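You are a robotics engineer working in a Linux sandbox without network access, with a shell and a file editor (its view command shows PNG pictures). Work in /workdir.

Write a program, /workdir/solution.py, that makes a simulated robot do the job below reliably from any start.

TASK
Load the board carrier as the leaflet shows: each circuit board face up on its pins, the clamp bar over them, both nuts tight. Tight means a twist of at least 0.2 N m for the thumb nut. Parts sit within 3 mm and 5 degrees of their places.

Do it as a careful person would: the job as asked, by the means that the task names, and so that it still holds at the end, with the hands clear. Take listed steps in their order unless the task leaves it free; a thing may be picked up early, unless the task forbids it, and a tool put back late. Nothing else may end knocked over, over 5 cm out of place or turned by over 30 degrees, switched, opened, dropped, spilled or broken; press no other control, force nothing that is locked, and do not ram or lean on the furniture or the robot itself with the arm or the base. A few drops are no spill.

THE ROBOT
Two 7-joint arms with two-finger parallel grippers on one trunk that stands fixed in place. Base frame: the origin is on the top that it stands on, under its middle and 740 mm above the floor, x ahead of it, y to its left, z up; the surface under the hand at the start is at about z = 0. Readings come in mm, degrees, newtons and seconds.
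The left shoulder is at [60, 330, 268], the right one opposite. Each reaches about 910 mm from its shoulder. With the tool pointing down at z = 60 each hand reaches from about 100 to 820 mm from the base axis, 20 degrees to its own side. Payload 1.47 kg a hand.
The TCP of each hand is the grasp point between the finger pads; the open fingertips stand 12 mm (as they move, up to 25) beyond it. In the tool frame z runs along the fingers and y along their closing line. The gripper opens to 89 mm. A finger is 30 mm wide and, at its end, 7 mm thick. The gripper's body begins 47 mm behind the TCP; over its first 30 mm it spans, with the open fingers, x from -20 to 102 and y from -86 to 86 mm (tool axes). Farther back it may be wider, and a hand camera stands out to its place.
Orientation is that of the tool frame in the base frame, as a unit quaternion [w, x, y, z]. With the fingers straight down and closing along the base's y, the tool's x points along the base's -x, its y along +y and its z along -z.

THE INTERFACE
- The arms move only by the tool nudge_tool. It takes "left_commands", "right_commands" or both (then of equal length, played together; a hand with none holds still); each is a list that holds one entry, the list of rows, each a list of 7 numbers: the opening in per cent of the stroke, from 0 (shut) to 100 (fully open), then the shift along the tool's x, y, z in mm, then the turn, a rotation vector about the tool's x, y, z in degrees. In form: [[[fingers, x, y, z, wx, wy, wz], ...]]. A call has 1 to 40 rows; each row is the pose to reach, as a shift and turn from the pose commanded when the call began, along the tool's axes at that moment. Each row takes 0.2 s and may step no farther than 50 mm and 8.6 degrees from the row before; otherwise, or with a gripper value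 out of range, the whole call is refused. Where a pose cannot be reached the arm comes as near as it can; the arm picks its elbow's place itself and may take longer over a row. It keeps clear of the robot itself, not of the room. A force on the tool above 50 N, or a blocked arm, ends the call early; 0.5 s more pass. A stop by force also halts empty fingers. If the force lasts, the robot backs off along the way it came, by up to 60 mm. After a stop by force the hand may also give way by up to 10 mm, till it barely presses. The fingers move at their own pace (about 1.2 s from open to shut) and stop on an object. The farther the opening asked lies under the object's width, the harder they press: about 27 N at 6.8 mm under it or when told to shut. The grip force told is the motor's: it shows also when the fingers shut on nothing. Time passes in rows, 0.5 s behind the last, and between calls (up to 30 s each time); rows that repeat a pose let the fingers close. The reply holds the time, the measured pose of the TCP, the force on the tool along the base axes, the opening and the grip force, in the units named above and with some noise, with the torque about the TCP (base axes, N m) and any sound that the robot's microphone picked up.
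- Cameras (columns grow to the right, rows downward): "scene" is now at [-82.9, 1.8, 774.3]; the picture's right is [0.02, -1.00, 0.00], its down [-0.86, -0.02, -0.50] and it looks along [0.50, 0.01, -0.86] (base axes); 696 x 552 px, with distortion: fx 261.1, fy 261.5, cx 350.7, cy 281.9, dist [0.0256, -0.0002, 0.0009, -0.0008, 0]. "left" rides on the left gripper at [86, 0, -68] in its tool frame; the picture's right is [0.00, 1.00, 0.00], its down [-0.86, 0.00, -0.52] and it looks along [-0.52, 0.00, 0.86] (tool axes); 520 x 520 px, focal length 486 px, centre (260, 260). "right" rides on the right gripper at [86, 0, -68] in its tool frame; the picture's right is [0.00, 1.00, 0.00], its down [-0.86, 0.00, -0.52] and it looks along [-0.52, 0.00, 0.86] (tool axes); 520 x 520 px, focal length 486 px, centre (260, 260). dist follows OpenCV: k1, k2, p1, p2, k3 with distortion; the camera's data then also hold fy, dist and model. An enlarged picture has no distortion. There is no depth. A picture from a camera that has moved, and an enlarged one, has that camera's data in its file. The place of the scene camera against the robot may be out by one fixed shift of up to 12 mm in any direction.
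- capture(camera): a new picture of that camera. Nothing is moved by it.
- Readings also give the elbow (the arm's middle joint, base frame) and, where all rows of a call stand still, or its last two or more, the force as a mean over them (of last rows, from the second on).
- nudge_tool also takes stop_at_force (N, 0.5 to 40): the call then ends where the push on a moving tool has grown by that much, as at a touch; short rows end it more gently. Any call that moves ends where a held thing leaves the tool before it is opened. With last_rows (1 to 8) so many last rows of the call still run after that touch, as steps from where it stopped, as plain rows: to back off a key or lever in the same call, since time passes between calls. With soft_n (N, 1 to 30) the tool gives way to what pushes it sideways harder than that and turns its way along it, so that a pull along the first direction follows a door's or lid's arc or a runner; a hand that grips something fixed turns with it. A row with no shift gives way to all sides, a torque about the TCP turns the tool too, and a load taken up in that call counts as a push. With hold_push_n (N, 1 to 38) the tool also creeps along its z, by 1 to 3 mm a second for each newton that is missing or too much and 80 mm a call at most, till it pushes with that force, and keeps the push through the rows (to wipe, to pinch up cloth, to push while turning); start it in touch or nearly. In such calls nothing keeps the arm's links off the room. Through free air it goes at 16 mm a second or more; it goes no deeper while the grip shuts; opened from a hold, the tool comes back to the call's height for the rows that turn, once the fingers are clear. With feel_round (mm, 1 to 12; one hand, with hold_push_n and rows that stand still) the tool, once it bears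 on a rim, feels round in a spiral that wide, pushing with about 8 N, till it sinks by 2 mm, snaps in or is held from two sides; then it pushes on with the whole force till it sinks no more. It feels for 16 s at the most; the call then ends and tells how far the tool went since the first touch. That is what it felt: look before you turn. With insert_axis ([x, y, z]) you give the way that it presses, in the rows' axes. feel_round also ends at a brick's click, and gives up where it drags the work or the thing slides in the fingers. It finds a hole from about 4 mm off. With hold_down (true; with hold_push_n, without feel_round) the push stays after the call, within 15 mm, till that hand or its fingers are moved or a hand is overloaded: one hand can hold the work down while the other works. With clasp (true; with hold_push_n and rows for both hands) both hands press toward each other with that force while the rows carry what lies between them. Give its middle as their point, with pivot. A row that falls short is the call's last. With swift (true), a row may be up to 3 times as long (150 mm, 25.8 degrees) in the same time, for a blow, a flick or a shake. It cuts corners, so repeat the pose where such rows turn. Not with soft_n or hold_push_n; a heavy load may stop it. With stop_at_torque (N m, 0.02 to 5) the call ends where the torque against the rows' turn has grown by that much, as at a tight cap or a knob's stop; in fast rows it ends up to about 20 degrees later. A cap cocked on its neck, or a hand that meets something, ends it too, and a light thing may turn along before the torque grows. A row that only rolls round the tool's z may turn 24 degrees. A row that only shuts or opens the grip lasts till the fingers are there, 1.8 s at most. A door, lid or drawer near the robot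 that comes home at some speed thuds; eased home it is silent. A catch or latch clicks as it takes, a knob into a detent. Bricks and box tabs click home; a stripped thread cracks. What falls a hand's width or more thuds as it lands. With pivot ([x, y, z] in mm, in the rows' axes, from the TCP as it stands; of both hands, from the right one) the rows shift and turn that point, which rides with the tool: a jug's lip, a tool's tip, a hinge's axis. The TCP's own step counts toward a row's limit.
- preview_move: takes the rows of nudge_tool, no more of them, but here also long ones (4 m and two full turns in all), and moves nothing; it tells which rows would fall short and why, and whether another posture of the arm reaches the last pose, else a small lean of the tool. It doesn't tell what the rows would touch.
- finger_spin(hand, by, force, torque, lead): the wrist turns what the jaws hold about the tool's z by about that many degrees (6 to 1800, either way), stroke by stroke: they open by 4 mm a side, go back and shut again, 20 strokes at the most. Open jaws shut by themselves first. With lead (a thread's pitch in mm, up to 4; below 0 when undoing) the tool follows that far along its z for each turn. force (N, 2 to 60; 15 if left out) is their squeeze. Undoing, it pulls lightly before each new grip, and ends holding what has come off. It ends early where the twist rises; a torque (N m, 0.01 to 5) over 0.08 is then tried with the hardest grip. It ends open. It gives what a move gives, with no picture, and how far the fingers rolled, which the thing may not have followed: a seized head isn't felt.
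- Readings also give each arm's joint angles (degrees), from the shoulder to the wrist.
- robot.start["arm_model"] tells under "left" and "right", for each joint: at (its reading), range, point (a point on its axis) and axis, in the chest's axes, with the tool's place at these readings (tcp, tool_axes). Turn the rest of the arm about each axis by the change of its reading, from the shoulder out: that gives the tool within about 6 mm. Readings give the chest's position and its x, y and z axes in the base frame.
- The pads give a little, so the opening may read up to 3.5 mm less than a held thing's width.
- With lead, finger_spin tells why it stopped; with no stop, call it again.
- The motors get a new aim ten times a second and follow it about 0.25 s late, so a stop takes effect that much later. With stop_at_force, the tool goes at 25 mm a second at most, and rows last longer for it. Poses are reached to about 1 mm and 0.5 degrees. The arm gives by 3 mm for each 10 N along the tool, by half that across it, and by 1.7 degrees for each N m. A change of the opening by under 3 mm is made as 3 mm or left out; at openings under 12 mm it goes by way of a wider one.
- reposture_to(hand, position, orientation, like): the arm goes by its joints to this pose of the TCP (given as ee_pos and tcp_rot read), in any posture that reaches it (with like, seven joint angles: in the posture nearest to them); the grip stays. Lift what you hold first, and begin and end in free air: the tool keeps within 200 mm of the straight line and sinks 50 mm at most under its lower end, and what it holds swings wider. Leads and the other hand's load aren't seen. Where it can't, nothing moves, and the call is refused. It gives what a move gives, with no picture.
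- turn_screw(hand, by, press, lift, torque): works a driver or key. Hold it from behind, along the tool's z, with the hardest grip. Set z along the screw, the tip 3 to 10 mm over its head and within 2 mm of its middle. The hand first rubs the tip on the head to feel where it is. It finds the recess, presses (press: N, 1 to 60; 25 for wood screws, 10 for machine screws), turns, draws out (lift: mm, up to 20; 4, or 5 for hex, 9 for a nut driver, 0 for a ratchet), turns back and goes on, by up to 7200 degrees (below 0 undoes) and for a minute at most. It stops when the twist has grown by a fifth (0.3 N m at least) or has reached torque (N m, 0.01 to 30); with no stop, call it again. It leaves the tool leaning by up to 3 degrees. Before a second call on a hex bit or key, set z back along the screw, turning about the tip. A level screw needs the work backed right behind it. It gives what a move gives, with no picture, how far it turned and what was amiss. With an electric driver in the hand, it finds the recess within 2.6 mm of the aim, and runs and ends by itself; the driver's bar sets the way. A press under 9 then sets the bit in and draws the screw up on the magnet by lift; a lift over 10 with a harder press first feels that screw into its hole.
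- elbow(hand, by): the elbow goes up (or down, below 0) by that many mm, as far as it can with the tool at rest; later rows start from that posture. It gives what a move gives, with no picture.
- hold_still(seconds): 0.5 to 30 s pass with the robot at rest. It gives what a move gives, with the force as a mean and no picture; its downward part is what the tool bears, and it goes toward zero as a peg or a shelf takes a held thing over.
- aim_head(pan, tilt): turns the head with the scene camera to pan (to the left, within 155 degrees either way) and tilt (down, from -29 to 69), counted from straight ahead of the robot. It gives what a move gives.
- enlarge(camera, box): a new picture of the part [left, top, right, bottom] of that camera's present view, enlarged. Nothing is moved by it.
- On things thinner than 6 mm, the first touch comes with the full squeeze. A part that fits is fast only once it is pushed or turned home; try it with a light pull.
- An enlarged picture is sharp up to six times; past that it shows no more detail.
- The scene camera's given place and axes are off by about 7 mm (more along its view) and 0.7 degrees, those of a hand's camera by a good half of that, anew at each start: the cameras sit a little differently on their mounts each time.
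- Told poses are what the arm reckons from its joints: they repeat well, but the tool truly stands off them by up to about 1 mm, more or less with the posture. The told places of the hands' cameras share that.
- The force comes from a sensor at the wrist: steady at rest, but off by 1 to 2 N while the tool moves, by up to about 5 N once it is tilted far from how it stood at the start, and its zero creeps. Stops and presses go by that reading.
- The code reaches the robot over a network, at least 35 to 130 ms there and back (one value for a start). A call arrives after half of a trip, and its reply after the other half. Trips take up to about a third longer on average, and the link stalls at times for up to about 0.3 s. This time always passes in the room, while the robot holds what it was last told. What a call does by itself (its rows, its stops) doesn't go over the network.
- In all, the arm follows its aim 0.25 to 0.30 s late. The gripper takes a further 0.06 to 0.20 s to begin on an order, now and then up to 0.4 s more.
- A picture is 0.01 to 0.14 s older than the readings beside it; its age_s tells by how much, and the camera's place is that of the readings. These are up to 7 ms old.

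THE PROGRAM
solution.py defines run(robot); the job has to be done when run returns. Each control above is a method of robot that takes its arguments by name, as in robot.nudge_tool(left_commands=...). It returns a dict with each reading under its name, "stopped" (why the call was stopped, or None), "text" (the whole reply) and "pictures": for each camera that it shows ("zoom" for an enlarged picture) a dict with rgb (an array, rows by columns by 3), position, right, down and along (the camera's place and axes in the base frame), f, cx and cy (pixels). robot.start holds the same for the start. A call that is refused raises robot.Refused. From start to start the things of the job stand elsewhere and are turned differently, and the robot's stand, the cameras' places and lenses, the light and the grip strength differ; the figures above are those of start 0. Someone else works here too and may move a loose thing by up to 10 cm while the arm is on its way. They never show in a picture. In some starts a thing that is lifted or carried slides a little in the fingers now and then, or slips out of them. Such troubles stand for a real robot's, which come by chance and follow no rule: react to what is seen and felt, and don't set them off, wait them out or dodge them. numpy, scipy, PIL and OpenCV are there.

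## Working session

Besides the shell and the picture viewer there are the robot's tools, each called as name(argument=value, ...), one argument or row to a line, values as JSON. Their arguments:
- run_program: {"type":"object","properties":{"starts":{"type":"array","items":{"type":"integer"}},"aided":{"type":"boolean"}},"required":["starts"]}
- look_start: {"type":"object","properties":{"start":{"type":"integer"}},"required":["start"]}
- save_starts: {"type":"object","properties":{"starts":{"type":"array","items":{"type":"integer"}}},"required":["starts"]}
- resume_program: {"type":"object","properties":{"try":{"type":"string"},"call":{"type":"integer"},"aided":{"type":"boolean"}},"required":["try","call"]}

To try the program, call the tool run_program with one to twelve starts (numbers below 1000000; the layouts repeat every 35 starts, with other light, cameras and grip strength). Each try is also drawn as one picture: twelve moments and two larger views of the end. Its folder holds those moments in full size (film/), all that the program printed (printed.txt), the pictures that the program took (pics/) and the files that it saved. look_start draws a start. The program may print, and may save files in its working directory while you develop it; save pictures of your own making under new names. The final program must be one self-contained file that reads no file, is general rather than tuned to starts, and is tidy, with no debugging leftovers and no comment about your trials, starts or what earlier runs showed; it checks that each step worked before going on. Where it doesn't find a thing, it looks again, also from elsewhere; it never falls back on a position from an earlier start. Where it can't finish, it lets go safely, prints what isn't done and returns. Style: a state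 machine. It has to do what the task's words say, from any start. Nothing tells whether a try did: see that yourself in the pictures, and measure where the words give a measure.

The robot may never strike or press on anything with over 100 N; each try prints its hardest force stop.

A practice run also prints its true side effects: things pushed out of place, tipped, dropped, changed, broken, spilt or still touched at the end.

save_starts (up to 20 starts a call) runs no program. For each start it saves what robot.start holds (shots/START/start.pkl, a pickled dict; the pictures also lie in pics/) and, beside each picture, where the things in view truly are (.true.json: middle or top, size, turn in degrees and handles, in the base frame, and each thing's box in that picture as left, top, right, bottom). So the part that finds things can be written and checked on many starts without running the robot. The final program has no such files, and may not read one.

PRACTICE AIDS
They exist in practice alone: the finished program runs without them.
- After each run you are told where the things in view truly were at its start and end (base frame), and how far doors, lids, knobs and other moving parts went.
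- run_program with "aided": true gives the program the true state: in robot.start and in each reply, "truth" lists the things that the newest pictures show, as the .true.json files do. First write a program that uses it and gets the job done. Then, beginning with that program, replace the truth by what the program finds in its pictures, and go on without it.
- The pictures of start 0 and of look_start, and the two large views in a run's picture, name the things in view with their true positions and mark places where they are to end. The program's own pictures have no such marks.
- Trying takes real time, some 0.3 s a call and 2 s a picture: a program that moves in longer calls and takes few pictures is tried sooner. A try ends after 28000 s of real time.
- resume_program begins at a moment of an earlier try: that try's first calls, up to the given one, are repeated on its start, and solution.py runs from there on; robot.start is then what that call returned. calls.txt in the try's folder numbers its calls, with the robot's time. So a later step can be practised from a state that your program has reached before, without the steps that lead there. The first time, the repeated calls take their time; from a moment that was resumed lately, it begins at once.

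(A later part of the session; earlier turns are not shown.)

run_program(
  starts=[285,286,287,291,295,296,301,306,312,309,282,288],
)

```text
start 285: the program ran to its end; ended at 772 s after 472 calls; force stops 0; side effects: none; picture: runs/043_start285/film.png
truly, at the start (base frame, mm): board carrier middle [212.0, 84.0, 20.0], turned 88.0 degrees; narrow circuit board middle [486.0, 409.0, 16.0], turned -99.0 degrees; large circuit board middle [321.0, -187.0, 16.0], turned -82.0 degrees; small circuit board middle [391.0, 423.0, 16.0], turned -99.0 degrees; square circuit board middle [474.0, 326.0, 16.0], turned -99.0 degrees; square circuit board middle [416.0, -173.0, 16.0], turned 98.0 degrees; narrow circuit board middle [332.0, -270.0, 16.0], turned 98.0 degrees; large circuit board middle [379.0, 340.0, 16.0], turned 81.0 degrees; small circuit board middle [428.0, -256.0, 16.0], turned 98.0 degrees; clamp bar middle [420.0, 81.0, 6.0], turned -114.0 degrees; thumb nut middle [158.0, 346.0, 9.0], turned -32.0 degrees; thumb nut middle [228.0, -154.0, 9.0], turned 15.0 degrees; board rest middle [433.0, 374.0, 8.0], turned -99.0 degrees; board rest middle [374.0, -221.0, 8.0], turned -82.0 degrees; leaflet middle [625.0, 45.0, 133.0], turned -87.0 degrees
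truly, at the end (base frame, mm): board carrier middle [212.0, 84.0, 20.0], turned 88.0 degrees; narrow circuit board middle [164.0, -24.0, 22.0], turned 88.0 degrees; large circuit board middle [167.0, 46.0, 22.0], turned 88.0 degrees; small circuit board middle [180.0, 116.0, 22.0], turned 88.0 degrees; square circuit board middle [182.0, 186.0, 22.0], turned 88.0 degrees; square circuit board middle [241.0, -18.0, 22.0], turned -92.0 degrees; narrow circuit board middle [254.0, 52.0, 22.0], turned -92.0 degrees; large circuit board middle [257.0, 121.0, 22.0], turned -92.0 degrees; small circuit board middle [248.0, 192.0, 22.0], turned -92.0 degrees; clamp bar middle [211.0, 83.0, 28.0], turned -92.0 degrees; thumb nut middle [217.0, 230.0, 43.0], turned 43.0 degrees; thumb nut middle [207.0, -62.0, 43.0], turned 83.0 degrees
The carrier is loaded.

start 286: the program ran to its end; ended at 675 s after 399 calls; force stops 0; side effects: none; picture: runs/043_start286/film.png
truly, at the start (base frame, mm): board carrier middle [263.0, 35.0, 20.0], turned 146.0 degrees; narrow circuit board middle [410.0, 352.0, 16.0], turned -112.0 degrees; large circuit board middle [276.0, -205.0, 16.0], turned -94.0 degrees; small circuit board middle [321.0, 389.0, 16.0], turned -112.0 degrees; square circuit board middle [378.0, 275.0, 16.0], turned -112.0 degrees; square circuit board middle [371.0, -212.0, 16.0], turned 86.0 degrees; narrow circuit board middle [269.0, -288.0, 16.0], turned 86.0 degrees; large circuit board middle [289.0, 311.0, 16.0], turned 68.0 degrees; small circuit board middle [365.0, -296.0, 16.0], turned 86.0 degrees; clamp bar middle [489.0, -78.0, 6.0], turned 87.0 degrees; thumb nut middle [134.0, 236.0, 9.0], turned -3.0 degrees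; thumb nut middle [291.0, -395.0, 9.0], turned 40.0 degrees; board rest middle [349.0, 332.0, 8.0], turned -112.0 degrees; board rest middle [320.0, -250.0, 8.0], turned -94.0 degrees; leaflet middle [636.0, 28.0, 133.0], turned -90.0 degrees
truly, at the end (base frame, mm): board carrier middle [263.0, 35.0, 20.0], turned 146.0 degrees; narrow circuit board middle [329.0, -63.0, 22.0], turned 146.0 degrees; large circuit board middle [270.0, -24.0, 22.0], turned 146.0 degrees; small circuit board middle [218.0, 25.0, 22.0], turned 146.0 degrees; square circuit board middle [160.0, 64.0, 22.0], turned 146.0 degrees; square circuit board middle [365.0, 6.0, 22.0], turned -34.0 degrees; narrow circuit board middle [313.0, 54.0, 22.0], turned -34.0 degrees; large circuit board middle [255.0, 93.0, 22.0], turned -34.0 degrees; small circuit board middle [190.0, 123.0, 22.0], turned -34.0 degrees; clamp bar middle [262.0, 35.0, 29.0], turned 146.0 degrees; thumb nut middle [141.0, 116.0, 43.0], turned 136.0 degrees; thumb nut middle [384.0, -47.0, 44.0], turned 179.0 degrees
The carrier is loaded.

start 287: the program ran to its end; ended at 696 s after 411 calls; force stops 0; side effects: none; picture: runs/043_start287/film.png
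truly, at the start (base frame, mm): board carrier middle [257.0, 96.0, 20.0], turned 153.0 degrees; narrow circuit board middle [382.0, 402.0, 16.0], turned -90.0 degrees; large circuit board middle [259.0, -200.0, 16.0], turned -70.0 degrees; small circuit board middle [286.0, 402.0, 16.0], turned -90.0 degrees; square circuit board middle [382.0, 318.0, 16.0], turned -90.0 degrees; square circuit board middle [349.0, -167.0, 16.0], turned 110.0 degrees; narrow circuit board middle [287.0, -279.0, 16.0], turned 110.0 degrees; large circuit board middle [286.0, 318.0, 16.0], turned 90.0 degrees; small circuit board middle [377.0, -246.0, 16.0], turned 110.0 degrees; clamp bar middle [490.0, 94.0, 6.0], turned -86.0 degrees; thumb nut middle [538.0, 372.0, 9.0], turned 33.0 degrees; thumb nut middle [533.0, -221.0, 9.0], turned -178.0 degrees; board rest middle [334.0, 360.0, 8.0], turned -90.0 degrees; leaflet middle [650.0, 76.0, 133.0], turned -84.0 degrees; board rest middle [318.0, -223.0, 8.0], turned -70.0 degrees
truly, at the end (base frame, mm): board carrier middle [257.0, 96.0, 20.0], turned 153.0 degrees; narrow circuit board middle [334.0, 7.0, 22.0], turned 153.0 degrees; large circuit board middle [272.0, 39.0, 22.0], turned 153.0 degrees; small circuit board middle [215.0, 81.0, 22.0], turned 153.0 degrees; square circuit board middle [152.0, 114.0, 22.0], turned 153.0 degrees; square circuit board middle [362.0, 79.0, 22.0], turned -27.0 degrees; narrow circuit board middle [305.0, 121.0, 22.0], turned -27.0 degrees; large circuit board middle [243.0, 153.0, 22.0], turned -27.0 degrees; small circuit board middle [175.0, 176.0, 22.0], turned -27.0 degrees; clamp bar middle [257.0, 96.0, 29.0], turned -28.0 degrees; thumb nut middle [127.0, 163.0, 43.0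], turned 40.0 degrees; thumb nut middle [387.0, 29.0, 43.0], turned -50.0 degrees
The carrier is loaded.

start 291: the program ran to its end; ended at 628 s after 383 calls; force stops 0; side effects: none; picture: runs/043_start291/film.png
truly, at the start (base frame, mm): board carrier middle [296.0, 80.0, 20.0], turned -86.0 degrees; narrow circuit board middle [405.0, 399.0, 16.0], turned -86.0 degrees; large circuit board middle [348.0, -218.0, 16.0], turned -69.0 degrees; small circuit board middle [309.0, 392.0, 16.0], turned -86.0 degrees; square circuit board middle [411.0, 315.0, 16.0], turned -86.0 degrees; square circuit board middle [437.0, -183.0, 16.0], turned 111.0 degrees; narrow circuit board middle [378.0, -296.0, 16.0], turned 111.0 degrees; large circuit board middle [316.0, 308.0, 16.0], turned 94.0 degrees; small circuit board middle [468.0, -261.0, 16.0], turned 111.0 degrees; clamp bar middle [495.0, 86.0, 6.0], turned -81.0 degrees; thumb nut middle [336.0, 501.0, 9.0], turned -63.0 degrees; thumb nut middle [153.0, -249.0, 9.0], turned -84.0 degrees; board rest middle [360.0, 353.0, 8.0], turned -86.0 degrees; board rest middle [408.0, -240.0, 8.0], turned -69.0 degrees; leaflet middle [659.0, 162.0, 133.0], turned -93.0 degrees
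truly, at the end (base frame, mm): board carrier middle [295.0, 80.0, 20.0], turned -86.0 degrees; narrow circuit board middle [332.0, 192.0, 22.0], turned -86.0 degrees; large circuit board middle [337.0, 122.0, 22.0], turned -86.0 degrees; small circuit board middle [331.0, 51.0, 22.0], turned -86.0 degrees; square circuit board middle [336.0, -19.0, 22.0], turned -86.0 degrees; square circuit board middle [255.0, 178.0, 22.0], turned 94.0 degrees; narrow circuit board middle [249.0, 107.0, 22.0], turned 94.0 degrees; large circuit board middle [255.0, 38.0, 22.0], turned 94.0 degrees; small circuit board middle [271.0, -31.0, 22.0], turned 94.0 degrees; clamp bar middle [296.0, 79.0, 29.0], turned -86.0 degrees; thumb nut middle [285.0, 225.0, 44.0], turned -15.0 degrees; thumb nut middle [306.0, -66.0, 43.0], turned -11.0 degrees; leaflet middle [659.0, 162.0, 133.0], turned -93.0 degrees
The carrier is loaded.

start 295: the program ran to its end; ended at 702 s after 403 calls; force stops 0; side effects: none; picture: runs/043_start295/film.png
truly, at the start (base frame, mm): board carrier middle [248.0, -21.0, 20.0], turned 55.0 degrees; narrow circuit board middle [341.0, 347.0, 16.0], turned -84.0 degrees; large circuit board middle [321.0, -268.0, 16.0], turned -94.0 degrees; small circuit board middle [245.0, 337.0, 16.0], turned -84.0 degrees; square circuit board middle [349.0, 263.0, 16.0], turned -84.0 degrees; square circuit board middle [417.0, -274.0, 16.0], turned 86.0 degrees; narrow circuit board middle [316.0, -352.0, 16.0], turned 86.0 degrees; large circuit board middle [254.0, 254.0, 16.0], turned 96.0 degrees; small circuit board middle [412.0, -358.0, 16.0], turned 86.0 degrees; clamp bar middle [457.0, -21.0, 6.0], turned -90.0 degrees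; thumb nut middle [522.0, -64.0, 9.0], turned -180.0 degrees; thumb nut middle [526.0, -304.0, 9.0], turned -41.0 degrees; board rest middle [297.0, 300.0, 8.0], turned -84.0 degrees; board rest middle [367.0, -313.0, 8.0], turned -94.0 degrees; leaflet middle [658.0, -19.0, 133.0], turned -88.0 degrees
truly, at the end (base frame, mm): board carrier middle [247.0, -21.0, 20.0], turned 55.0 degrees; narrow circuit board middle [149.0, -85.0, 22.0], turned 55.0 degrees; large circuit board middle [189.0, -28.0, 22.0], turned 55.0 degrees; small circuit board middle [238.0, 23.0, 22.0], turned 55.0 degrees; square circuit board middle [278.0, 81.0, 22.0], turned 55.0 degrees; square circuit board middle [216.0, -122.0, 22.0], turned -125.0 degrees; narrow circuit board middle [266.0, -71.0, 22.0], turned -125.0 degrees; large circuit board middle [306.0, -14.0, 22.0], turned -125.0 degrees; small circuit board middle [337.0, 50.0, 22.0], turned -125.0 degrees; clamp bar middle [247.0, -20.0, 28.0], turned -125.0 degrees; thumb nut middle [331.0, 99.0, 43.0], turned -115.0 degrees; thumb nut middle [164.0, -140.0, 43.0], turned 52.0 degrees
insert: the right hand fell short: stopped in row 4 (right hand): the held thing left the tool; the commanded pose is now the measured one
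The carrier is loaded.

start 296: the program ran to its end; ended at 722 s after 421 calls; force stops 0; side effects: none; picture: runs/043_start296/film.png
truly, at the start (base frame, mm): board carrier middle [245.0, -29.0, 20.0], turned 86.0 degrees; narrow circuit board middle [284.0, 342.0, 16.0], turned -72.0 degrees; large circuit board middle [321.0, -257.0, 16.0], turned -93.0 degrees; small circuit board middle [193.0, 313.0, 16.0], turned -72.0 degrees; square circuit board middle [310.0, 262.0, 16.0], turned -72.0 degrees; square circuit board middle [417.0, -262.0, 16.0], turned 87.0 degrees; narrow circuit board middle [317.0, -341.0, 16.0], turned 87.0 degrees; large circuit board middle [218.0, 233.0, 16.0], turned 108.0 degrees; small circuit board middle [413.0, -346.0, 16.0], turned 87.0 degrees; clamp bar middle [467.0, 19.0, 6.0], turned -90.0 degrees; thumb nut middle [624.0, 269.0, 9.0], turned -138.0 degrees; thumb nut middle [544.0, -264.0, 9.0], turned 18.0 degrees; leaflet middle [615.0, 19.0, 133.0], turned -88.0 degrees; board rest middle [251.0, 287.0, 8.0], turned -72.0 degrees; board rest middle [367.0, -301.0, 8.0], turned -93.0 degrees
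truly, at the end (base frame, mm): board carrier middle [243.0, -29.0, 20.0], turned 85.0 degrees; narrow circuit board middle [191.0, -134.0, 22.0], turned 86.0 degrees; large circuit board middle [196.0, -64.0, 22.0], turned 86.0 degrees; small circuit board middle [213.0, 4.0, 22.0], turned 85.0 degrees; square circuit board middle [218.0, 74.0, 22.0], turned 85.0 degrees; square circuit board middle [268.0, -132.0, 22.0], turned -94.0 degrees; narrow circuit board middle [285.0, -63.0, 22.0], turned -95.0 degrees; large circuit board middle [290.0, 6.0, 22.0], turned -95.0 degrees; small circuit board middle [285.0, 77.0, 22.0], turned -95.0 degrees; clamp bar middle [243.0, -30.0, 28.0], turned -95.0 degrees; thumb nut middle [255.0, 116.0, 43.0], turned -135.0 degrees; thumb nut middle [232.0, -175.0, 43.0], turned -18.0 degrees
grasp: the clamp bar has been moved
approach: the clamp bar isn't where it was
The carrier is loaded.

start 301: the program ran to its end; ended at 895 s after 558 calls; force stops 0; side effects: none; picture: runs/043_start301/film.png
truly, at the start (base frame, mm): board carrier middle [257.0, -68.0, 20.0], turned 76.0 degrees; narrow circuit board middle [332.0, 268.0, 16.0], turned -100.0 degrees; large circuit board middle [236.0, -340.0, 16.0], turned -78.0 degrees; small circuit board middle [237.0, 285.0, 16.0], turned -100.0 degrees; square circuit board middle [317.0, 186.0, 16.0], turned -100.0 degrees; square circuit board middle [330.0, -320.0, 16.0], turned 102.0 degrees; narrow circuit board middle [254.0, -422.0, 16.0], turned 102.0 degrees; large circuit board middle [223.0, 202.0, 16.0], turned 80.0 degrees; small circuit board middle [348.0, -402.0, 16.0], turned 102.0 degrees; clamp bar middle [430.0, -8.0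, 6.0], turned -86.0 degrees; thumb nut middle [550.0, 205.0, 9.0], turned -59.0 degrees; thumb nut middle [451.0, -359.0, 9.0], turned -148.0 degrees; board rest middle [292.0, -371.0, 8.0], turned -78.0 degrees; board rest middle [277.0, 235.0, 8.0], turned -100.0 degrees; leaflet middle [605.0, -75.0, 133.0], turned -90.0 degrees
truly, at the end (base frame, mm): board carrier middle [256.0, -68.0, 20.0], turned 75.0 degrees; narrow circuit board middle [186.0, -162.0, 22.0], turned 75.0 degrees; large circuit board middle [204.0, -95.0, 22.0], turned 75.0 degrees; small circuit board middle [232.0, -30.0, 22.0], turned 75.0 degrees; square circuit board middle [249.0, 38.0, 22.0], turned 75.0 degrees; square circuit board middle [263.0, -174.0, 22.0], turned -105.0 degrees; narrow circuit board middle [291.0, -109.0, 22.0], turned -105.0 degrees; large circuit board middle [308.0, -41.0, 22.0], turned -105.0 degrees; small circuit board middle [315.0, 29.0, 22.0], turned -105.0 degrees; clamp bar middle [256.0, -68.0, 29.0], turned -105.0 degrees; thumb nut middle [293.0, 73.0, 43.0], turned -64.0 degrees; thumb nut middle [219.0, -209.0, 43.0], turned 165.0 degrees; leaflet middle [605.0, -75.0, 133.0], turned -90.0 degrees
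carry: the right arm was stopped: stopped (right hand): the held thing left the tool; the commanded pose is now the measured one
carry: the left arm was stopped: stopped (left hand): the held thing left the tool; the commanded pose is now the measured one
carry: the right arm was stopped: stopped (right hand): the held thing left the tool; the commanded pose is now the measured one
grasp: the clamp bar has been moved
approach: the clamp bar isn't where it was
grasp: the first nut has been moved
The carrier is loaded.

start 306: the program ran to its end; ended at 994 s after 594 calls; force stops 0; side effects: none; picture: runs/043_start306/film.png
truly, at the start (base frame, mm): board carrier middle [254.0, -35.0, 20.0], turned -168.0 degrees; narrow circuit board middle [344.0, 242.0, 16.0], turned -101.0 degrees; large circuit board middle [269.0, -229.0, 16.0], turned -97.0 degrees; small circuit board middle [250.0, 260.0, 16.0], turned -101.0 degrees; square circuit board middle [328.0, 159.0, 16.0], turned -101.0 degrees; square circuit board middle [364.0, -240.0, 16.0], turned 83.0 degrees; narrow circuit board middle [259.0, -312.0, 16.0], turned 83.0 degrees; large circuit board middle [234.0, 178.0, 16.0], turned 79.0 degrees; small circuit board middle [355.0, -324.0, 16.0], turned 83.0 degrees; clamp bar middle [490.0, 39.0, 6.0], turned 101.0 degrees; thumb nut middle [475.0, 258.0, 9.0], turned -164.0 degrees; board rest middle [289.0, 210.0, 8.0], turned -101.0 degrees; board rest middle [312.0, -276.0, 8.0], turned -97.0 degrees; leaflet middle [663.0, 54.0, 133.0], turned -91.0 degrees
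truly, at the end (base frame, mm): board carrier middle [254.0, -35.0, 20.0], turned -168.0 degrees; narrow circuit board middle [370.0, -55.0, 22.0], turned -168.0 degrees; large circuit board middle [302.0, -70.0, 22.0], turned -168.0 degrees; small circuit board middle [231.0, -74.0, 22.0], turned -168.0 degrees; square circuit board middle [162.0, -88.0, 22.0], turned -168.0 degrees; square circuit board middle [346.0, 18.0, 22.0], turned 12.0 degrees; narrow circuit board middle [275.0, 14.0, 22.0], turned 12.0 degrees; large circuit board middle [207.0, 0.0, 22.0], turned 12.0 degrees; small circuit board middle [141.0, -25.0, 22.0], turned 12.0 degrees; clamp bar middle [255.0, -35.0, 29.0], turned -168.0 degrees; thumb nut middle [397.0, -5.0, 44.0], turned -109.0 degrees; thumb nut middle [111.0, -65.0, 43.0], turned -155.0 degrees
approach: the second nut isn't where it was
The carrier is loaded.

start 312: the program ran to its end; ended at 380 s after 258 calls; force stops 0; side effects: none; picture: runs/043_start312/film.png
truly, at the start (base frame, mm): board carrier middle [216.0, 25.0, 20.0], turned -110.0 degrees; narrow circuit board middle [367.0, 357.0, 16.0], turned -87.0 degrees; large circuit board middle [321.0, -248.0, 16.0], turned -114.0 degrees; small circuit board middle [271.0, 351.0, 16.0], turned -87.0 degrees; square circuit board middle [372.0, 273.0, 16.0], turned -87.0 degrees; square circuit board middle [408.0, -287.0, 16.0], turned 66.0 degrees; narrow circuit board middle [287.0, -325.0, 16.0], turned 66.0 degrees; large circuit board middle [276.0, 268.0, 16.0], turned 93.0 degrees; small circuit board middle [374.0, -363.0, 16.0], turned 66.0 degrees; clamp bar middle [501.0, -41.0, 6.0], turned 89.0 degrees; thumb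 nut middle [157.0, 350.0, 9.0], turned 0.0 degrees; thumb nut middle [393.0, -62.0, 9.0], turned 14.0 degrees; leaflet middle [645.0, -29.0, 133.0], turned -89.0 degrees; board rest middle [347.0, -306.0, 8.0], turned -114.0 degrees; board rest middle [322.0, 312.0, 8.0], turned -87.0 degrees
truly, at the end (base frame, mm): board carrier middle [216.0, 25.0, 20.0], turned -110.0 degrees; narrow circuit board middle [295.0, 112.0, 22.0], turned -111.0 degrees; large circuit board middle [271.0, 46.0, 22.0], turned -110.0 degrees; small circuit board middle [237.0, -15.0, 22.0], turned -110.0 degrees; square circuit board middle [212.0, -81.0, 22.0], turned -110.0 degrees; square circuit board middle [220.0, 131.0, 22.0], turned 70.0 degrees; narrow circuit board middle [186.0, 69.0, 22.0], turned 70.0 degrees; large circuit board middle [162.0, 4.0, 22.0], turned 70.0 degrees; small circuit board middle [148.0, -66.0, 22.0], turned 70.0 degrees; clamp bar middle [216.0, 25.0, 29.0], turned 70.0 degrees; thumb nut middle [114.0, 396.0, 9.0], turned -3.0 degrees; thumb nut middle [393.0, -62.0, 9.0], turned 14.0 degrees
grasp: the right hand fell short: stopped in row 5 (right hand): the held thing left the tool; the commanded pose is now the measured one
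grasp: the clamp bar doesn't come free
grasp: the first nut has been moved
recover: the right hand fell short: None
recover: the right hand fell short: None
recover: the right hand fell short: None
recover: the right hand fell short: None
recover: the right hand fell short: None
recover: the right hand fell short: None
recover: the right hand fell short: None
recover: the right hand fell short: None
recover: the right hand fell short: None
recover: the right hand fell short: None
recover: the right hand fell short: None
recover: the right hand fell short: None
finish: the right hand fell short: None
Not done: the first nut isn't in place; the second nut isn't in place

start 309: the program ran to its end; ended at 707 s after 426 calls; force stops 0; side effects: none; picture: runs/043_start309/film.png
truly, at the start (base frame, mm): board carrier middle [203.0, -30.0, 20.0], turned 73.0 degrees; narrow circuit board middle [376.0, 341.0, 16.0], turned -78.0 degrees; large circuit board middle [308.0, -290.0, 16.0], turned -113.0 degrees; small circuit board middle [282.0, 321.0, 16.0], turned -78.0 degrees; square circuit board middle [394.0, 259.0, 16.0], turned -78.0 degrees; square circuit board middle [396.0, -327.0, 16.0], turned 67.0 degrees; narrow circuit board middle [275.0, -368.0, 16.0], turned 67.0 degrees; large circuit board middle [300.0, 239.0, 16.0], turned 102.0 degrees; small circuit board middle [364.0, -405.0, 16.0], turned 67.0 degrees; clamp bar middle [428.0, -7.0, 6.0], turned -79.0 degrees; thumb nut middle [536.0, -69.0, 9.0], turned -68.0 degrees; thumb nut middle [512.0, -210.0, 9.0], turned -63.0 degrees; board rest middle [338.0, 290.0, 8.0], turned -78.0 degrees; board rest middle [336.0, -347.0, 8.0], turned -113.0 degrees; leaflet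 middle [667.0, -9.0, 133.0], turned -90.0 degrees
truly, at the end (base frame, mm): board carrier middle [203.0, -30.0, 20.0], turned 73.0 degrees; narrow circuit board middle [128.0, -121.0, 22.0], turned 73.0 degrees; large circuit board middle [150.0, -54.0, 22.0], turned 73.0 degrees; small circuit board middle [181.0, 9.0, 22.0], turned 73.0 degrees; square circuit board middle [202.0, 76.0, 22.0], turned 73.0 degrees; square circuit board middle [205.0, -136.0, 22.0], turned -107.0 degrees; narrow circuit board middle [235.0, -73.0, 22.0], turned -107.0 degrees; large circuit board middle [257.0, -6.0, 22.0], turned -107.0 degrees; small circuit board middle [267.0, 64.0, 22.0], turned -108.0 degrees; clamp bar middle [203.0, -30.0, 28.0], turned -108.0 degrees; thumb nut middle [247.0, 109.0, 43.0], turned 18.0 degrees; thumb nut middle [159.0, -170.0, 43.0], turned -5.0 degrees
grasp: the square board on pad 4 doesn't come free
carry: the right arm was stopped: stopped (right hand): the held thing left the tool; the commanded pose is now the measured one
The carrier is loaded.

start 282: the program ran to its end; ended at 650 s after 403 calls; force stops 0; side effects: none; picture: runs/043_start282/film.png
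truly, at the start (base frame, mm): board carrier middle [292.0, -9.0, 20.0], turned -92.0 degrees; narrow circuit board middle [332.0, 302.0, 16.0], turned -90.0 degrees; large circuit board middle [186.0, -331.0, 16.0], turned -59.0 degrees; small circuit board middle [236.0, 302.0, 16.0], turned -90.0 degrees; square circuit board middle [332.0, 218.0, 16.0], turned -90.0 degrees; square circuit board middle [269.0, -282.0, 16.0], turned 121.0 degrees; narrow circuit board middle [229.0, -403.0, 16.0], turned 121.0 degrees; large circuit board middle [236.0, 218.0, 16.0], turned 90.0 degrees; small circuit board middle [312.0, -354.0, 16.0], turned 121.0 degrees; clamp bar middle [472.0, -97.0, 6.0], turned 89.0 degrees; thumb nut middle [348.0, 413.0, 9.0], turned 153.0 degrees; thumb nut middle [441.0, -294.0, 9.0], turned 113.0 degrees; leaflet middle [615.0, -39.0, 133.0], turned -91.0 degrees; board rest middle [284.0, 260.0, 8.0], turned -90.0 degrees; board rest middle [249.0, -343.0, 8.0], turned -59.0 degrees
truly, at the end (base frame, mm): board carrier middle [292.0, -9.0, 20.0], turned -92.0 degrees; narrow circuit board middle [340.0, 99.0, 22.0], turned -92.0 degrees; large circuit board middle [338.0, 29.0, 22.0], turned -92.0 degrees; small circuit board middle [324.0, -41.0, 22.0], turned -92.0 degrees; square circuit board middle [322.0, -111.0, 22.0], turned -92.0 degrees; square circuit board middle [263.0, 93.0, 22.0], turned 88.0 degrees; narrow circuit board middle [250.0, 24.0, 22.0], turned 88.0 degrees; large circuit board middle [247.0, -46.0, 22.0], turned 88.0 degrees; small circuit board middle [255.0, -116.0, 22.0], turned 88.0 degrees; clamp bar middle [293.0, -8.0, 29.0], turned 88.0 degrees; thumb nut middle [298.0, 137.0, 43.0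], turned 173.0 degrees; thumb nut middle [287.0, -155.0, 43.0], turned 178.0 degrees
grasp: the small board on pad 8 has been moved
approach: the small board on pad 8 isn't where it was
The carrier is loaded.

start 288: the program ran to its end; ended at 1593 s after 921 calls; force stops 0; side effects: none; picture: runs/043_start288/film.png
truly, at the start (base frame, mm): board carrier middle [285.0, 35.0, 20.0], turned -97.0 degrees; narrow circuit board middle [308.0, 400.0, 16.0], turned -87.0 degrees; large circuit board middle [211.0, -215.0, 16.0], turned -92.0 degrees; small circuit board middle [212.0, 395.0, 16.0], turned -87.0 degrees; square circuit board middle [312.0, 317.0, 16.0], turned -87.0 degrees; square circuit board middle [307.0, -219.0, 16.0], turned 88.0 degrees; narrow circuit board middle [208.0, -299.0, 16.0], turned 88.0 degrees; large circuit board middle [217.0, 311.0, 16.0], turned 93.0 degrees; small circuit board middle [304.0, -303.0, 16.0], turned 88.0 degrees; clamp bar middle [431.0, 64.0, 6.0], turned -88.0 degrees; thumb nut middle [492.0, 301.0, 9.0], turned 147.0 degrees; thumb nut middle [431.0, -185.0, 9.0], turned 1.0 degrees; leaflet middle [586.0, 12.0, 133.0], turned -87.0 degrees; board rest middle [262.0, 356.0, 8.0], turned -87.0 degrees; board rest middle [257.0, -259.0, 8.0], turned -92.0 degrees
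truly, at the end (base frame, mm): board carrier middle [285.0, 35.0, 20.0], turned -97.0 degrees; narrow circuit board middle [342.0, 138.0, 22.0], turned -97.0 degrees; large circuit board middle [333.0, 69.0, 22.0], turned -97.0 degrees; small circuit board middle [315.0, 0.0, 22.0], turned -97.0 degrees; square circuit board middle [306.0, -70.0, 22.0], turned -97.0 degrees; square circuit board middle [264.0, 139.0, 22.0], turned 83.0 degrees; narrow circuit board middle [245.0, 70.0, 22.0], turned 83.0 degrees; large circuit board middle [237.0, 1.0, 22.0], turned 83.0 degrees; small circuit board middle [240.0, -70.0, 22.0], turned 83.0 degrees; clamp bar middle [286.0, 34.0, 29.0], turned -97.0 degrees; thumb nut middle [302.0, 180.0, 44.0], turned -150.0 degrees; thumb nut middle [268.0, -110.0, 43.0], turned 54.0 degrees
carry: the left arm was stopped: stopped (left hand): the held thing left the tool; the commanded pose is now the measured one
carry: the right arm was stopped: stopped (right hand): the held thing left the tool; the commanded pose is now the measured one
approach: the square board on pad 4 isn't where it was
hunt: the square board on pad 4 isn't seen anywhere
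hunt: the square board on pad 4 isn't seen anywhere
approach: the square board on pad 4 isn't where it was
hunt: the square board on pad 4 isn't seen anywhere
approach: the square board on pad 4 isn't where it was
hunt: the square board on pad 4 isn't seen anywhere
The carrier is loaded.
```

```bash
cd /workdir; grep -n -A62 "^STATE APPROACH clamp bar" runs/043_start312/log.txt | cut -c1-260 | head -60; echo ......; grep -n -B22 -A12 "^grasp: the first nut" runs/043_start312/log.txt | cut -c1-700
```

```text
312:STATE APPROACH clamp bar t=287 call 190
313-   pick [(3.6, 'right', (180, 0, 0), 0.3), (3.9, 'right', (0, 0, 0), 0.3), (4.0, 'left', (180, 0, 0), 0.3), (4.6, 'left', (0, 0, 0), 0.3)]
314-   grip 37.0 -> 36.8 0.1 F [-0.1  0.1 -0.2] 
315-   go right [504.  68.  87.] q [ 51.  34. -12.  95.   8.  52. -52.] dq 0.2 err [ 0.47  0.24  0.32 -0.07 -0.24 -0.26] 
316-   move [504.4  67.5  87.3] err [-0.05  0.47 -0.12  0.02 -0.   -0.26] F [0.2 0.1 0. ] T [ 0.    0.01 -0.01] o 36.8  
317-   cands v049_right [('bar', 500, -41, 11, 0, 1.0, 1.0)]
318-   fit bar v049_right [500.4  -40.66  12.  ] yaw 89.24 tilt 0.00 score 1.00 seen 1.00
319-STATE GRASP clamp bar t=293 call 194
320-   move [500.4 -40.7  51.9] err [-0.3   0.46  0.56  0.16 -0.    0.05] F [0.3 0.2 0.1] T [-0.03  0.04 -0.01] o 36.8  
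321-   move [500.4 -40.7  27.9] err [-0.2   0.46 -0.24  0.16 -0.    0.05] F [0.2 0.3 0.2] T [-0.03  0.02 -0.02] o 36.8  
322-   fit between v050_right [500.15 -40.65  11.73] yaw 89.25 tilt 0.13 score 1.00 seen 0.26
323-   bite 9.243756891919343
324-   grip 19.0 -> 28.0 24.6 F [0.3 0.2 0.5] 
325-   move [500.4 -40.7  41.9] err [-0.4   0.26  0.66  0.16 -0.    0.05] F [-0.1  0.8 -1.2] T [-0.11 -0.01 -0.02] o 28.0  
326-   TEXT nudge_tool ['stopped in row 5 (right hand): the held thing left the tool; the commanded pose is now the measured one']
327-   move [500.4 -40.7  89.9] err [-0.5   0.26  0.36  0.    0.    0.05] F [ 0.3  0.1 -0.1] T [-0.03  0.04 -0.01] o 18.8 stopped in row 5 (right hand): the held thing left the tool; the comma 
328-grasp: the right hand fell short: stopped in row 5 (right hand): the held thing left the tool; the commanded pose is now the measured one
329-STATE RECOVER clamp bar t=302 call 200
330-   grip 37.0 -> 36.8 0.1 F [ 0.3  0.3 -0.3] 
331-   move [500.4 -40.7 110. ] err [-0.6   0.76  0.6   0.    0.    0.05] F [0.4 0.1 0.1] T [-0.02  0.06 -0.01] o 36.8  
332-STATE SURVEY clamp bar t=305 call 202
333-   go right [ 492. -254.  478.] q [ 70.   0. -60.  75.   0. 105.   0.] dq 6.6 err [ 0.14 -0.46 -0.36  0.    0.    0.13] 
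334-   fit carrier v053_scene [216.38  25.36  10.79] yaw -110.77 tilt 0.15 score 1.00 seen 1.00
335-STATE LOCATE clamp bar t=307 call 207
336-   found [('bar', 501, -42, 89, 1.0), ('nut', 393, -63, 0, 1.0), ('nut', 160, 351, 0, 1.0)]
337-STATE CHOOSE clamp bar t=307 call 207
338:STATE APPROACH clamp bar t=307 call 207
339-   pick [(3.9, 'right', (0, 0, 0), 0.3), (4.6, 'left', (0, 0, 0), 0.3)]
340-   grip 37.0 -> 36.8 0.0 F [0.2 0.2 0.2] 
341-   go right [ 499. -152.   87.] q [ 56.  15. -34. 126.  13.  42. 104.] dq 0.3 err [-0.96  0.21  0.29 -0.09  0.09  0.1 ] 
342-   move [ 498.7 -152.2   87.3] err [ 0.01  0.86  0.01 -0.18  0.01  0.1 ] F [0.3 0.1 0.1] T [-0.01  0.04 -0.01] o 36.8  
343-   cands v055_right [('bar', 500, -40, 11, 0, 1.0, 1.0)]
344-   fit bar v055_right [499.84 -40.4   12.  ] yaw 89.28 tilt 0.00 score 1.00 seen 1.00
345-STATE GRASP clamp bar t=314 call 211
346-   move [499.8 -40.4  51.9] err [-0.14  0.9  -0.34  0.    0.16 -0.07] F [ 0.2 -0.2  0.1] T [ 0.03  0.03 -0.01] o 36.8  
347-   move [499.8 -40.4  27.9] err [ 0.06 -0.1   0.36  0.    0.16 -0.07] F [0.3 0.2 0.1] T [-0.02  0.04 -0.01] o 36.8  
348-   fit between v056_right [500.14 -40.4   11.95] yaw 89.28 tilt 0.25 score 1.00 seen 0.27
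349-   bite 8.685189748191622
350-   grip 19.0 -> 28.0 24.2 F [0.5 0.2 0.4] 
351-   TEXT nudge_tool ['stopped in row 4 (right hand): the held thing left the tool; the commanded pose is now the measured one']
352-   move [499.8 -40.4  41.9] err [-0.04  0.3  -0.14  0.    0.16 -0.07] F [0.  0.1 0.1] T [-0.01  0.   -0.01] o 18.8 stopped in row 4 (right hand): the held thing left the tool; the comma 
353-grasp: the clamp bar doesn't come free
354-STATE RECOVER clamp bar t=322 call 216
355-   grip 37.0 -> 36.8 0.0 F [0.2 0.  0.1] 
356-   move [499.8 -40.4 110. ] err [-0.04  0.5   0.    0.    0.16 -0.07] F [ 0.3  0.2 -0.3] T [-0.03  0.05 -0.01] o 36.8  
357:STATE APPROACH clamp bar t=325 call 218
358-   pick [(7.0, 'right', (180, 15, 0), 3.9), (7.3, 'right', (0, -15, 0), 3.9), (7.5, 'left', (0, 15, 0), 3.9), (7.5, 'left', (180, -15, 0), 3.9)]
359-   grip 37.0 -> 36.8 0.0 F [ 0.4  0.2 -0.2] 
360-   go right [498.  -1. 174.] q [ 42.  16.  -8. 107.   9.  55.  30.] dq 1.2 err [-0.43 -0.45 -0.4   0.    0.13 -0.11] 
361-   go right [501.  44. 117.] q [ 19.  23.  19. 110.   7.  39. -58.] dq 0.4 err [ 0.1  -0.85  0.63  0.04  0.19 -0.22] 
362-   move [500.9  43.8 117.4] err [-0.54  0.27 -0.08  0.03  0.2  -0.14] F [0.8 0.4 0.2] T [-0.07  0.12  0.03] o 36.8  
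363-   cands v057_right [('bar', 501, -41, 11, 0, 1.0, 1.0)]
364-   fit bar v057_right [501.01 -40.52  12.  ] yaw 89.66 tilt 0.00 score 1.00 seen 1.00
365-STATE GRASP clamp bar t=333 call 223
366-   move [500.9 -53.2  54.2] err [-0.23 -0.31 -0.26 -0.06  0.21  0.22] F [0.8 0.3 0.3] T [-0.06  0.11  0.02] o 36.8  
367-   move [501. -47.  31.] err [ 0.53  0.08 -0.28 -0.06  0.21  0.22] F [0.7 0.8 0.5] T [-0.14  0.1   0.02] o 36.8  
368-   fit between v058_right [500.62 -40.51  11.56] yaw 89.66 tilt 0.28 score 1.00 seen 0.25
369-   bite 9.303903216535623
370-   grip 19.0 -> 28.0 24.2 F [-0.1  0.5  0.8] 
371-   move [501. -47.  45.] err [-0.07 -0.12  0.22 -0.01  0.19 -0.18] F [ 0.5  0.6 -1.4] T [-0.11  0.07  0.01] o 28.0  
......
379-   fit carrier v059_right [216.02  25.29  11.08] yaw -110.20 tilt 0.14 score 0.99 seen 0.36
380-   move [214.2  19.   80.2] err [-0.    0.42  0.24 -0.18  0.07  0.03] F [ 0.6  0.5 -0.8] T [-0.09  0.07  0.01] o 28.0  
381-   move [214.2  19.   55.3] err [-0.1   0.42  2.24 -0.18  0.07  0.03] F [ 0.9  0.5 -0.9] T [-0.04  0.15  0.05] o 28.0 stopped in row 18 (right hand): the force on the tool changed by as mu 
382-   height -0.24995090861788327
383-   grip 37.0 -> 37.6 0.1 F [0.9 0.6 0.2] 
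384-   move [208.6   3.8 115.3] err [-0.42  0.21 -0.28 -0.28  0.01  0.11] F [ 0.9  0.3 -0.1] T [-0.04  0.14  0.02] o 37.6  
385-STATE VERIFY clamp bar t=355 call 236
386-   fit carrier v060_right [215.89  25.17  10.93] yaw -110.19 tilt 0.12 score 0.97 seen 0.44
387-   fit placed v060_right [215.82  25.35  33.75] yaw 69.70 tilt 0.12 score 0.92 seen 0.41
388-   placed 0.811412693715004 0.16324978723585343 -0.7869954373558059
389-STATE CHOOSE clamp bar t=355 call 237
390-STATE APPROACH first nut t=355 call 237
391-   pick [(11.0, 'right', (180, -15, 0), 3.9)]
392-   grip 35.0 -> 34.4 0.1 F [1.1 0.3 0. ] 
393-   go right [182. 351.  89.] q [68. 61. 15. 48.  1. 75. 76.] dq 0.5 err [-0.29 -0.41 -0.02 -0.09 -0.06  0.24] 
394-   move [182.  351.2  88.8] err [-0.18  0.41  0.49  0.01 -0.06  0.11] F [0.3 0.2 0.5] T [-0.04  0.03  0.  ] o 34.4  
395-   cands v061_right [('nut', 157, 350, 17, 0, 0.78, 0.78), ('nut', 157, 350, 17, 0, 0.78, 0.78), ('nut', 157, 350, 18, 0, 0.78, 0.78), ('nut_leaning', 157, 350, 26, 0, 0.78, 0.78)]
396-   fit nut v061_right [157.28 350.39  18.  ] yaw 0.01 tilt 0.00 score 0.78 seen 1.00
397-STATE GRASP first nut t=361 call 241
398-   move [170.  350.4  54.2] err [ 0.44 -0.19  0.22  0.01 -0.06  0.11] F [0.4 0.  0.5] T [ 0.    0.04 -0.02] o 34.4  
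399-   move [163.7 350.4  31. ] err [ 2.35  0.41  7.9   0.01 -0.06  0.11] F [ 0.1 -0.1  0.7] T [ 0.01 -0.01 -0.02] o 34.4  ["right hand out of reach, approached as far as the arm can: row 7 (row 7: the arm would meet the robot's body; short by 5.0 mm and 0.0 degrees)"]
400-   fit between v062_right [157.28 350.39  18.  ] yaw 0.00 tilt 0.00 score 0.00 seen 0.00
401:grasp: the first nut has been moved
402-STATE RECOVER first nut t=366 call 244
403-   move [166.1 350.8 110. ] err [ -0.2   0.3 -57.5   0.    0.   -0. ] F [0.1 0.5 0.5] T [-0.09 -0.01  0.01] o 34.4  ["right hand out of reach, approached as far as the arm can: row 1 (row 1: the arm would meet the robot's body; short by 4.0 mm and 0.0 degrees)"]
404-recover: the right hand fell short: None
405-STATE RECOVER first nut t=367 call 245
406-   move [165.9 351.1 110. ] err [  0.    0.1 -57.2   0.    0.   -0. ] F [0.2 0.  0.5] T [ 0.    0.   -0.01] o 34.4  ["right hand out of reach, approached as far as the arm can: row 1 (row 1: the arm would meet the robot's body; short by 19.0 mm and 0.0 degrees)"]
407-recover: the right hand fell short: None
408-STATE RECOVER first nut t=368 call 246
409-   move [165.9 351.2 110. ] err [  0.    0.  -57.3   0.    0.   -0. ] F [0.1 0.  0.5] T [-0.01 -0.01 -0.01] o 34.4  ["right hand out of reach, approached as far as the arm can: row 1 (row 1: the arm would meet the robot's body; short by 19.0 mm and 0.0 degrees)"]
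410-recover: the right hand fell short: None
411-STATE RECOVER first nut t=369 call 247
412-   move [165.9 351.2 110. ] err [  0.    0.  -57.2   0.    0.   -0. ] F [0.1 0.  0.6] T [-0.01  0.   -0.01] o 34.4  ["right hand out of reach, approached as far as the arm can: row 1 (row 1: the arm would meet the robot's body; short by 19.0 mm and 0.0 degrees)"]
413-recover: the right hand fell short: None
```

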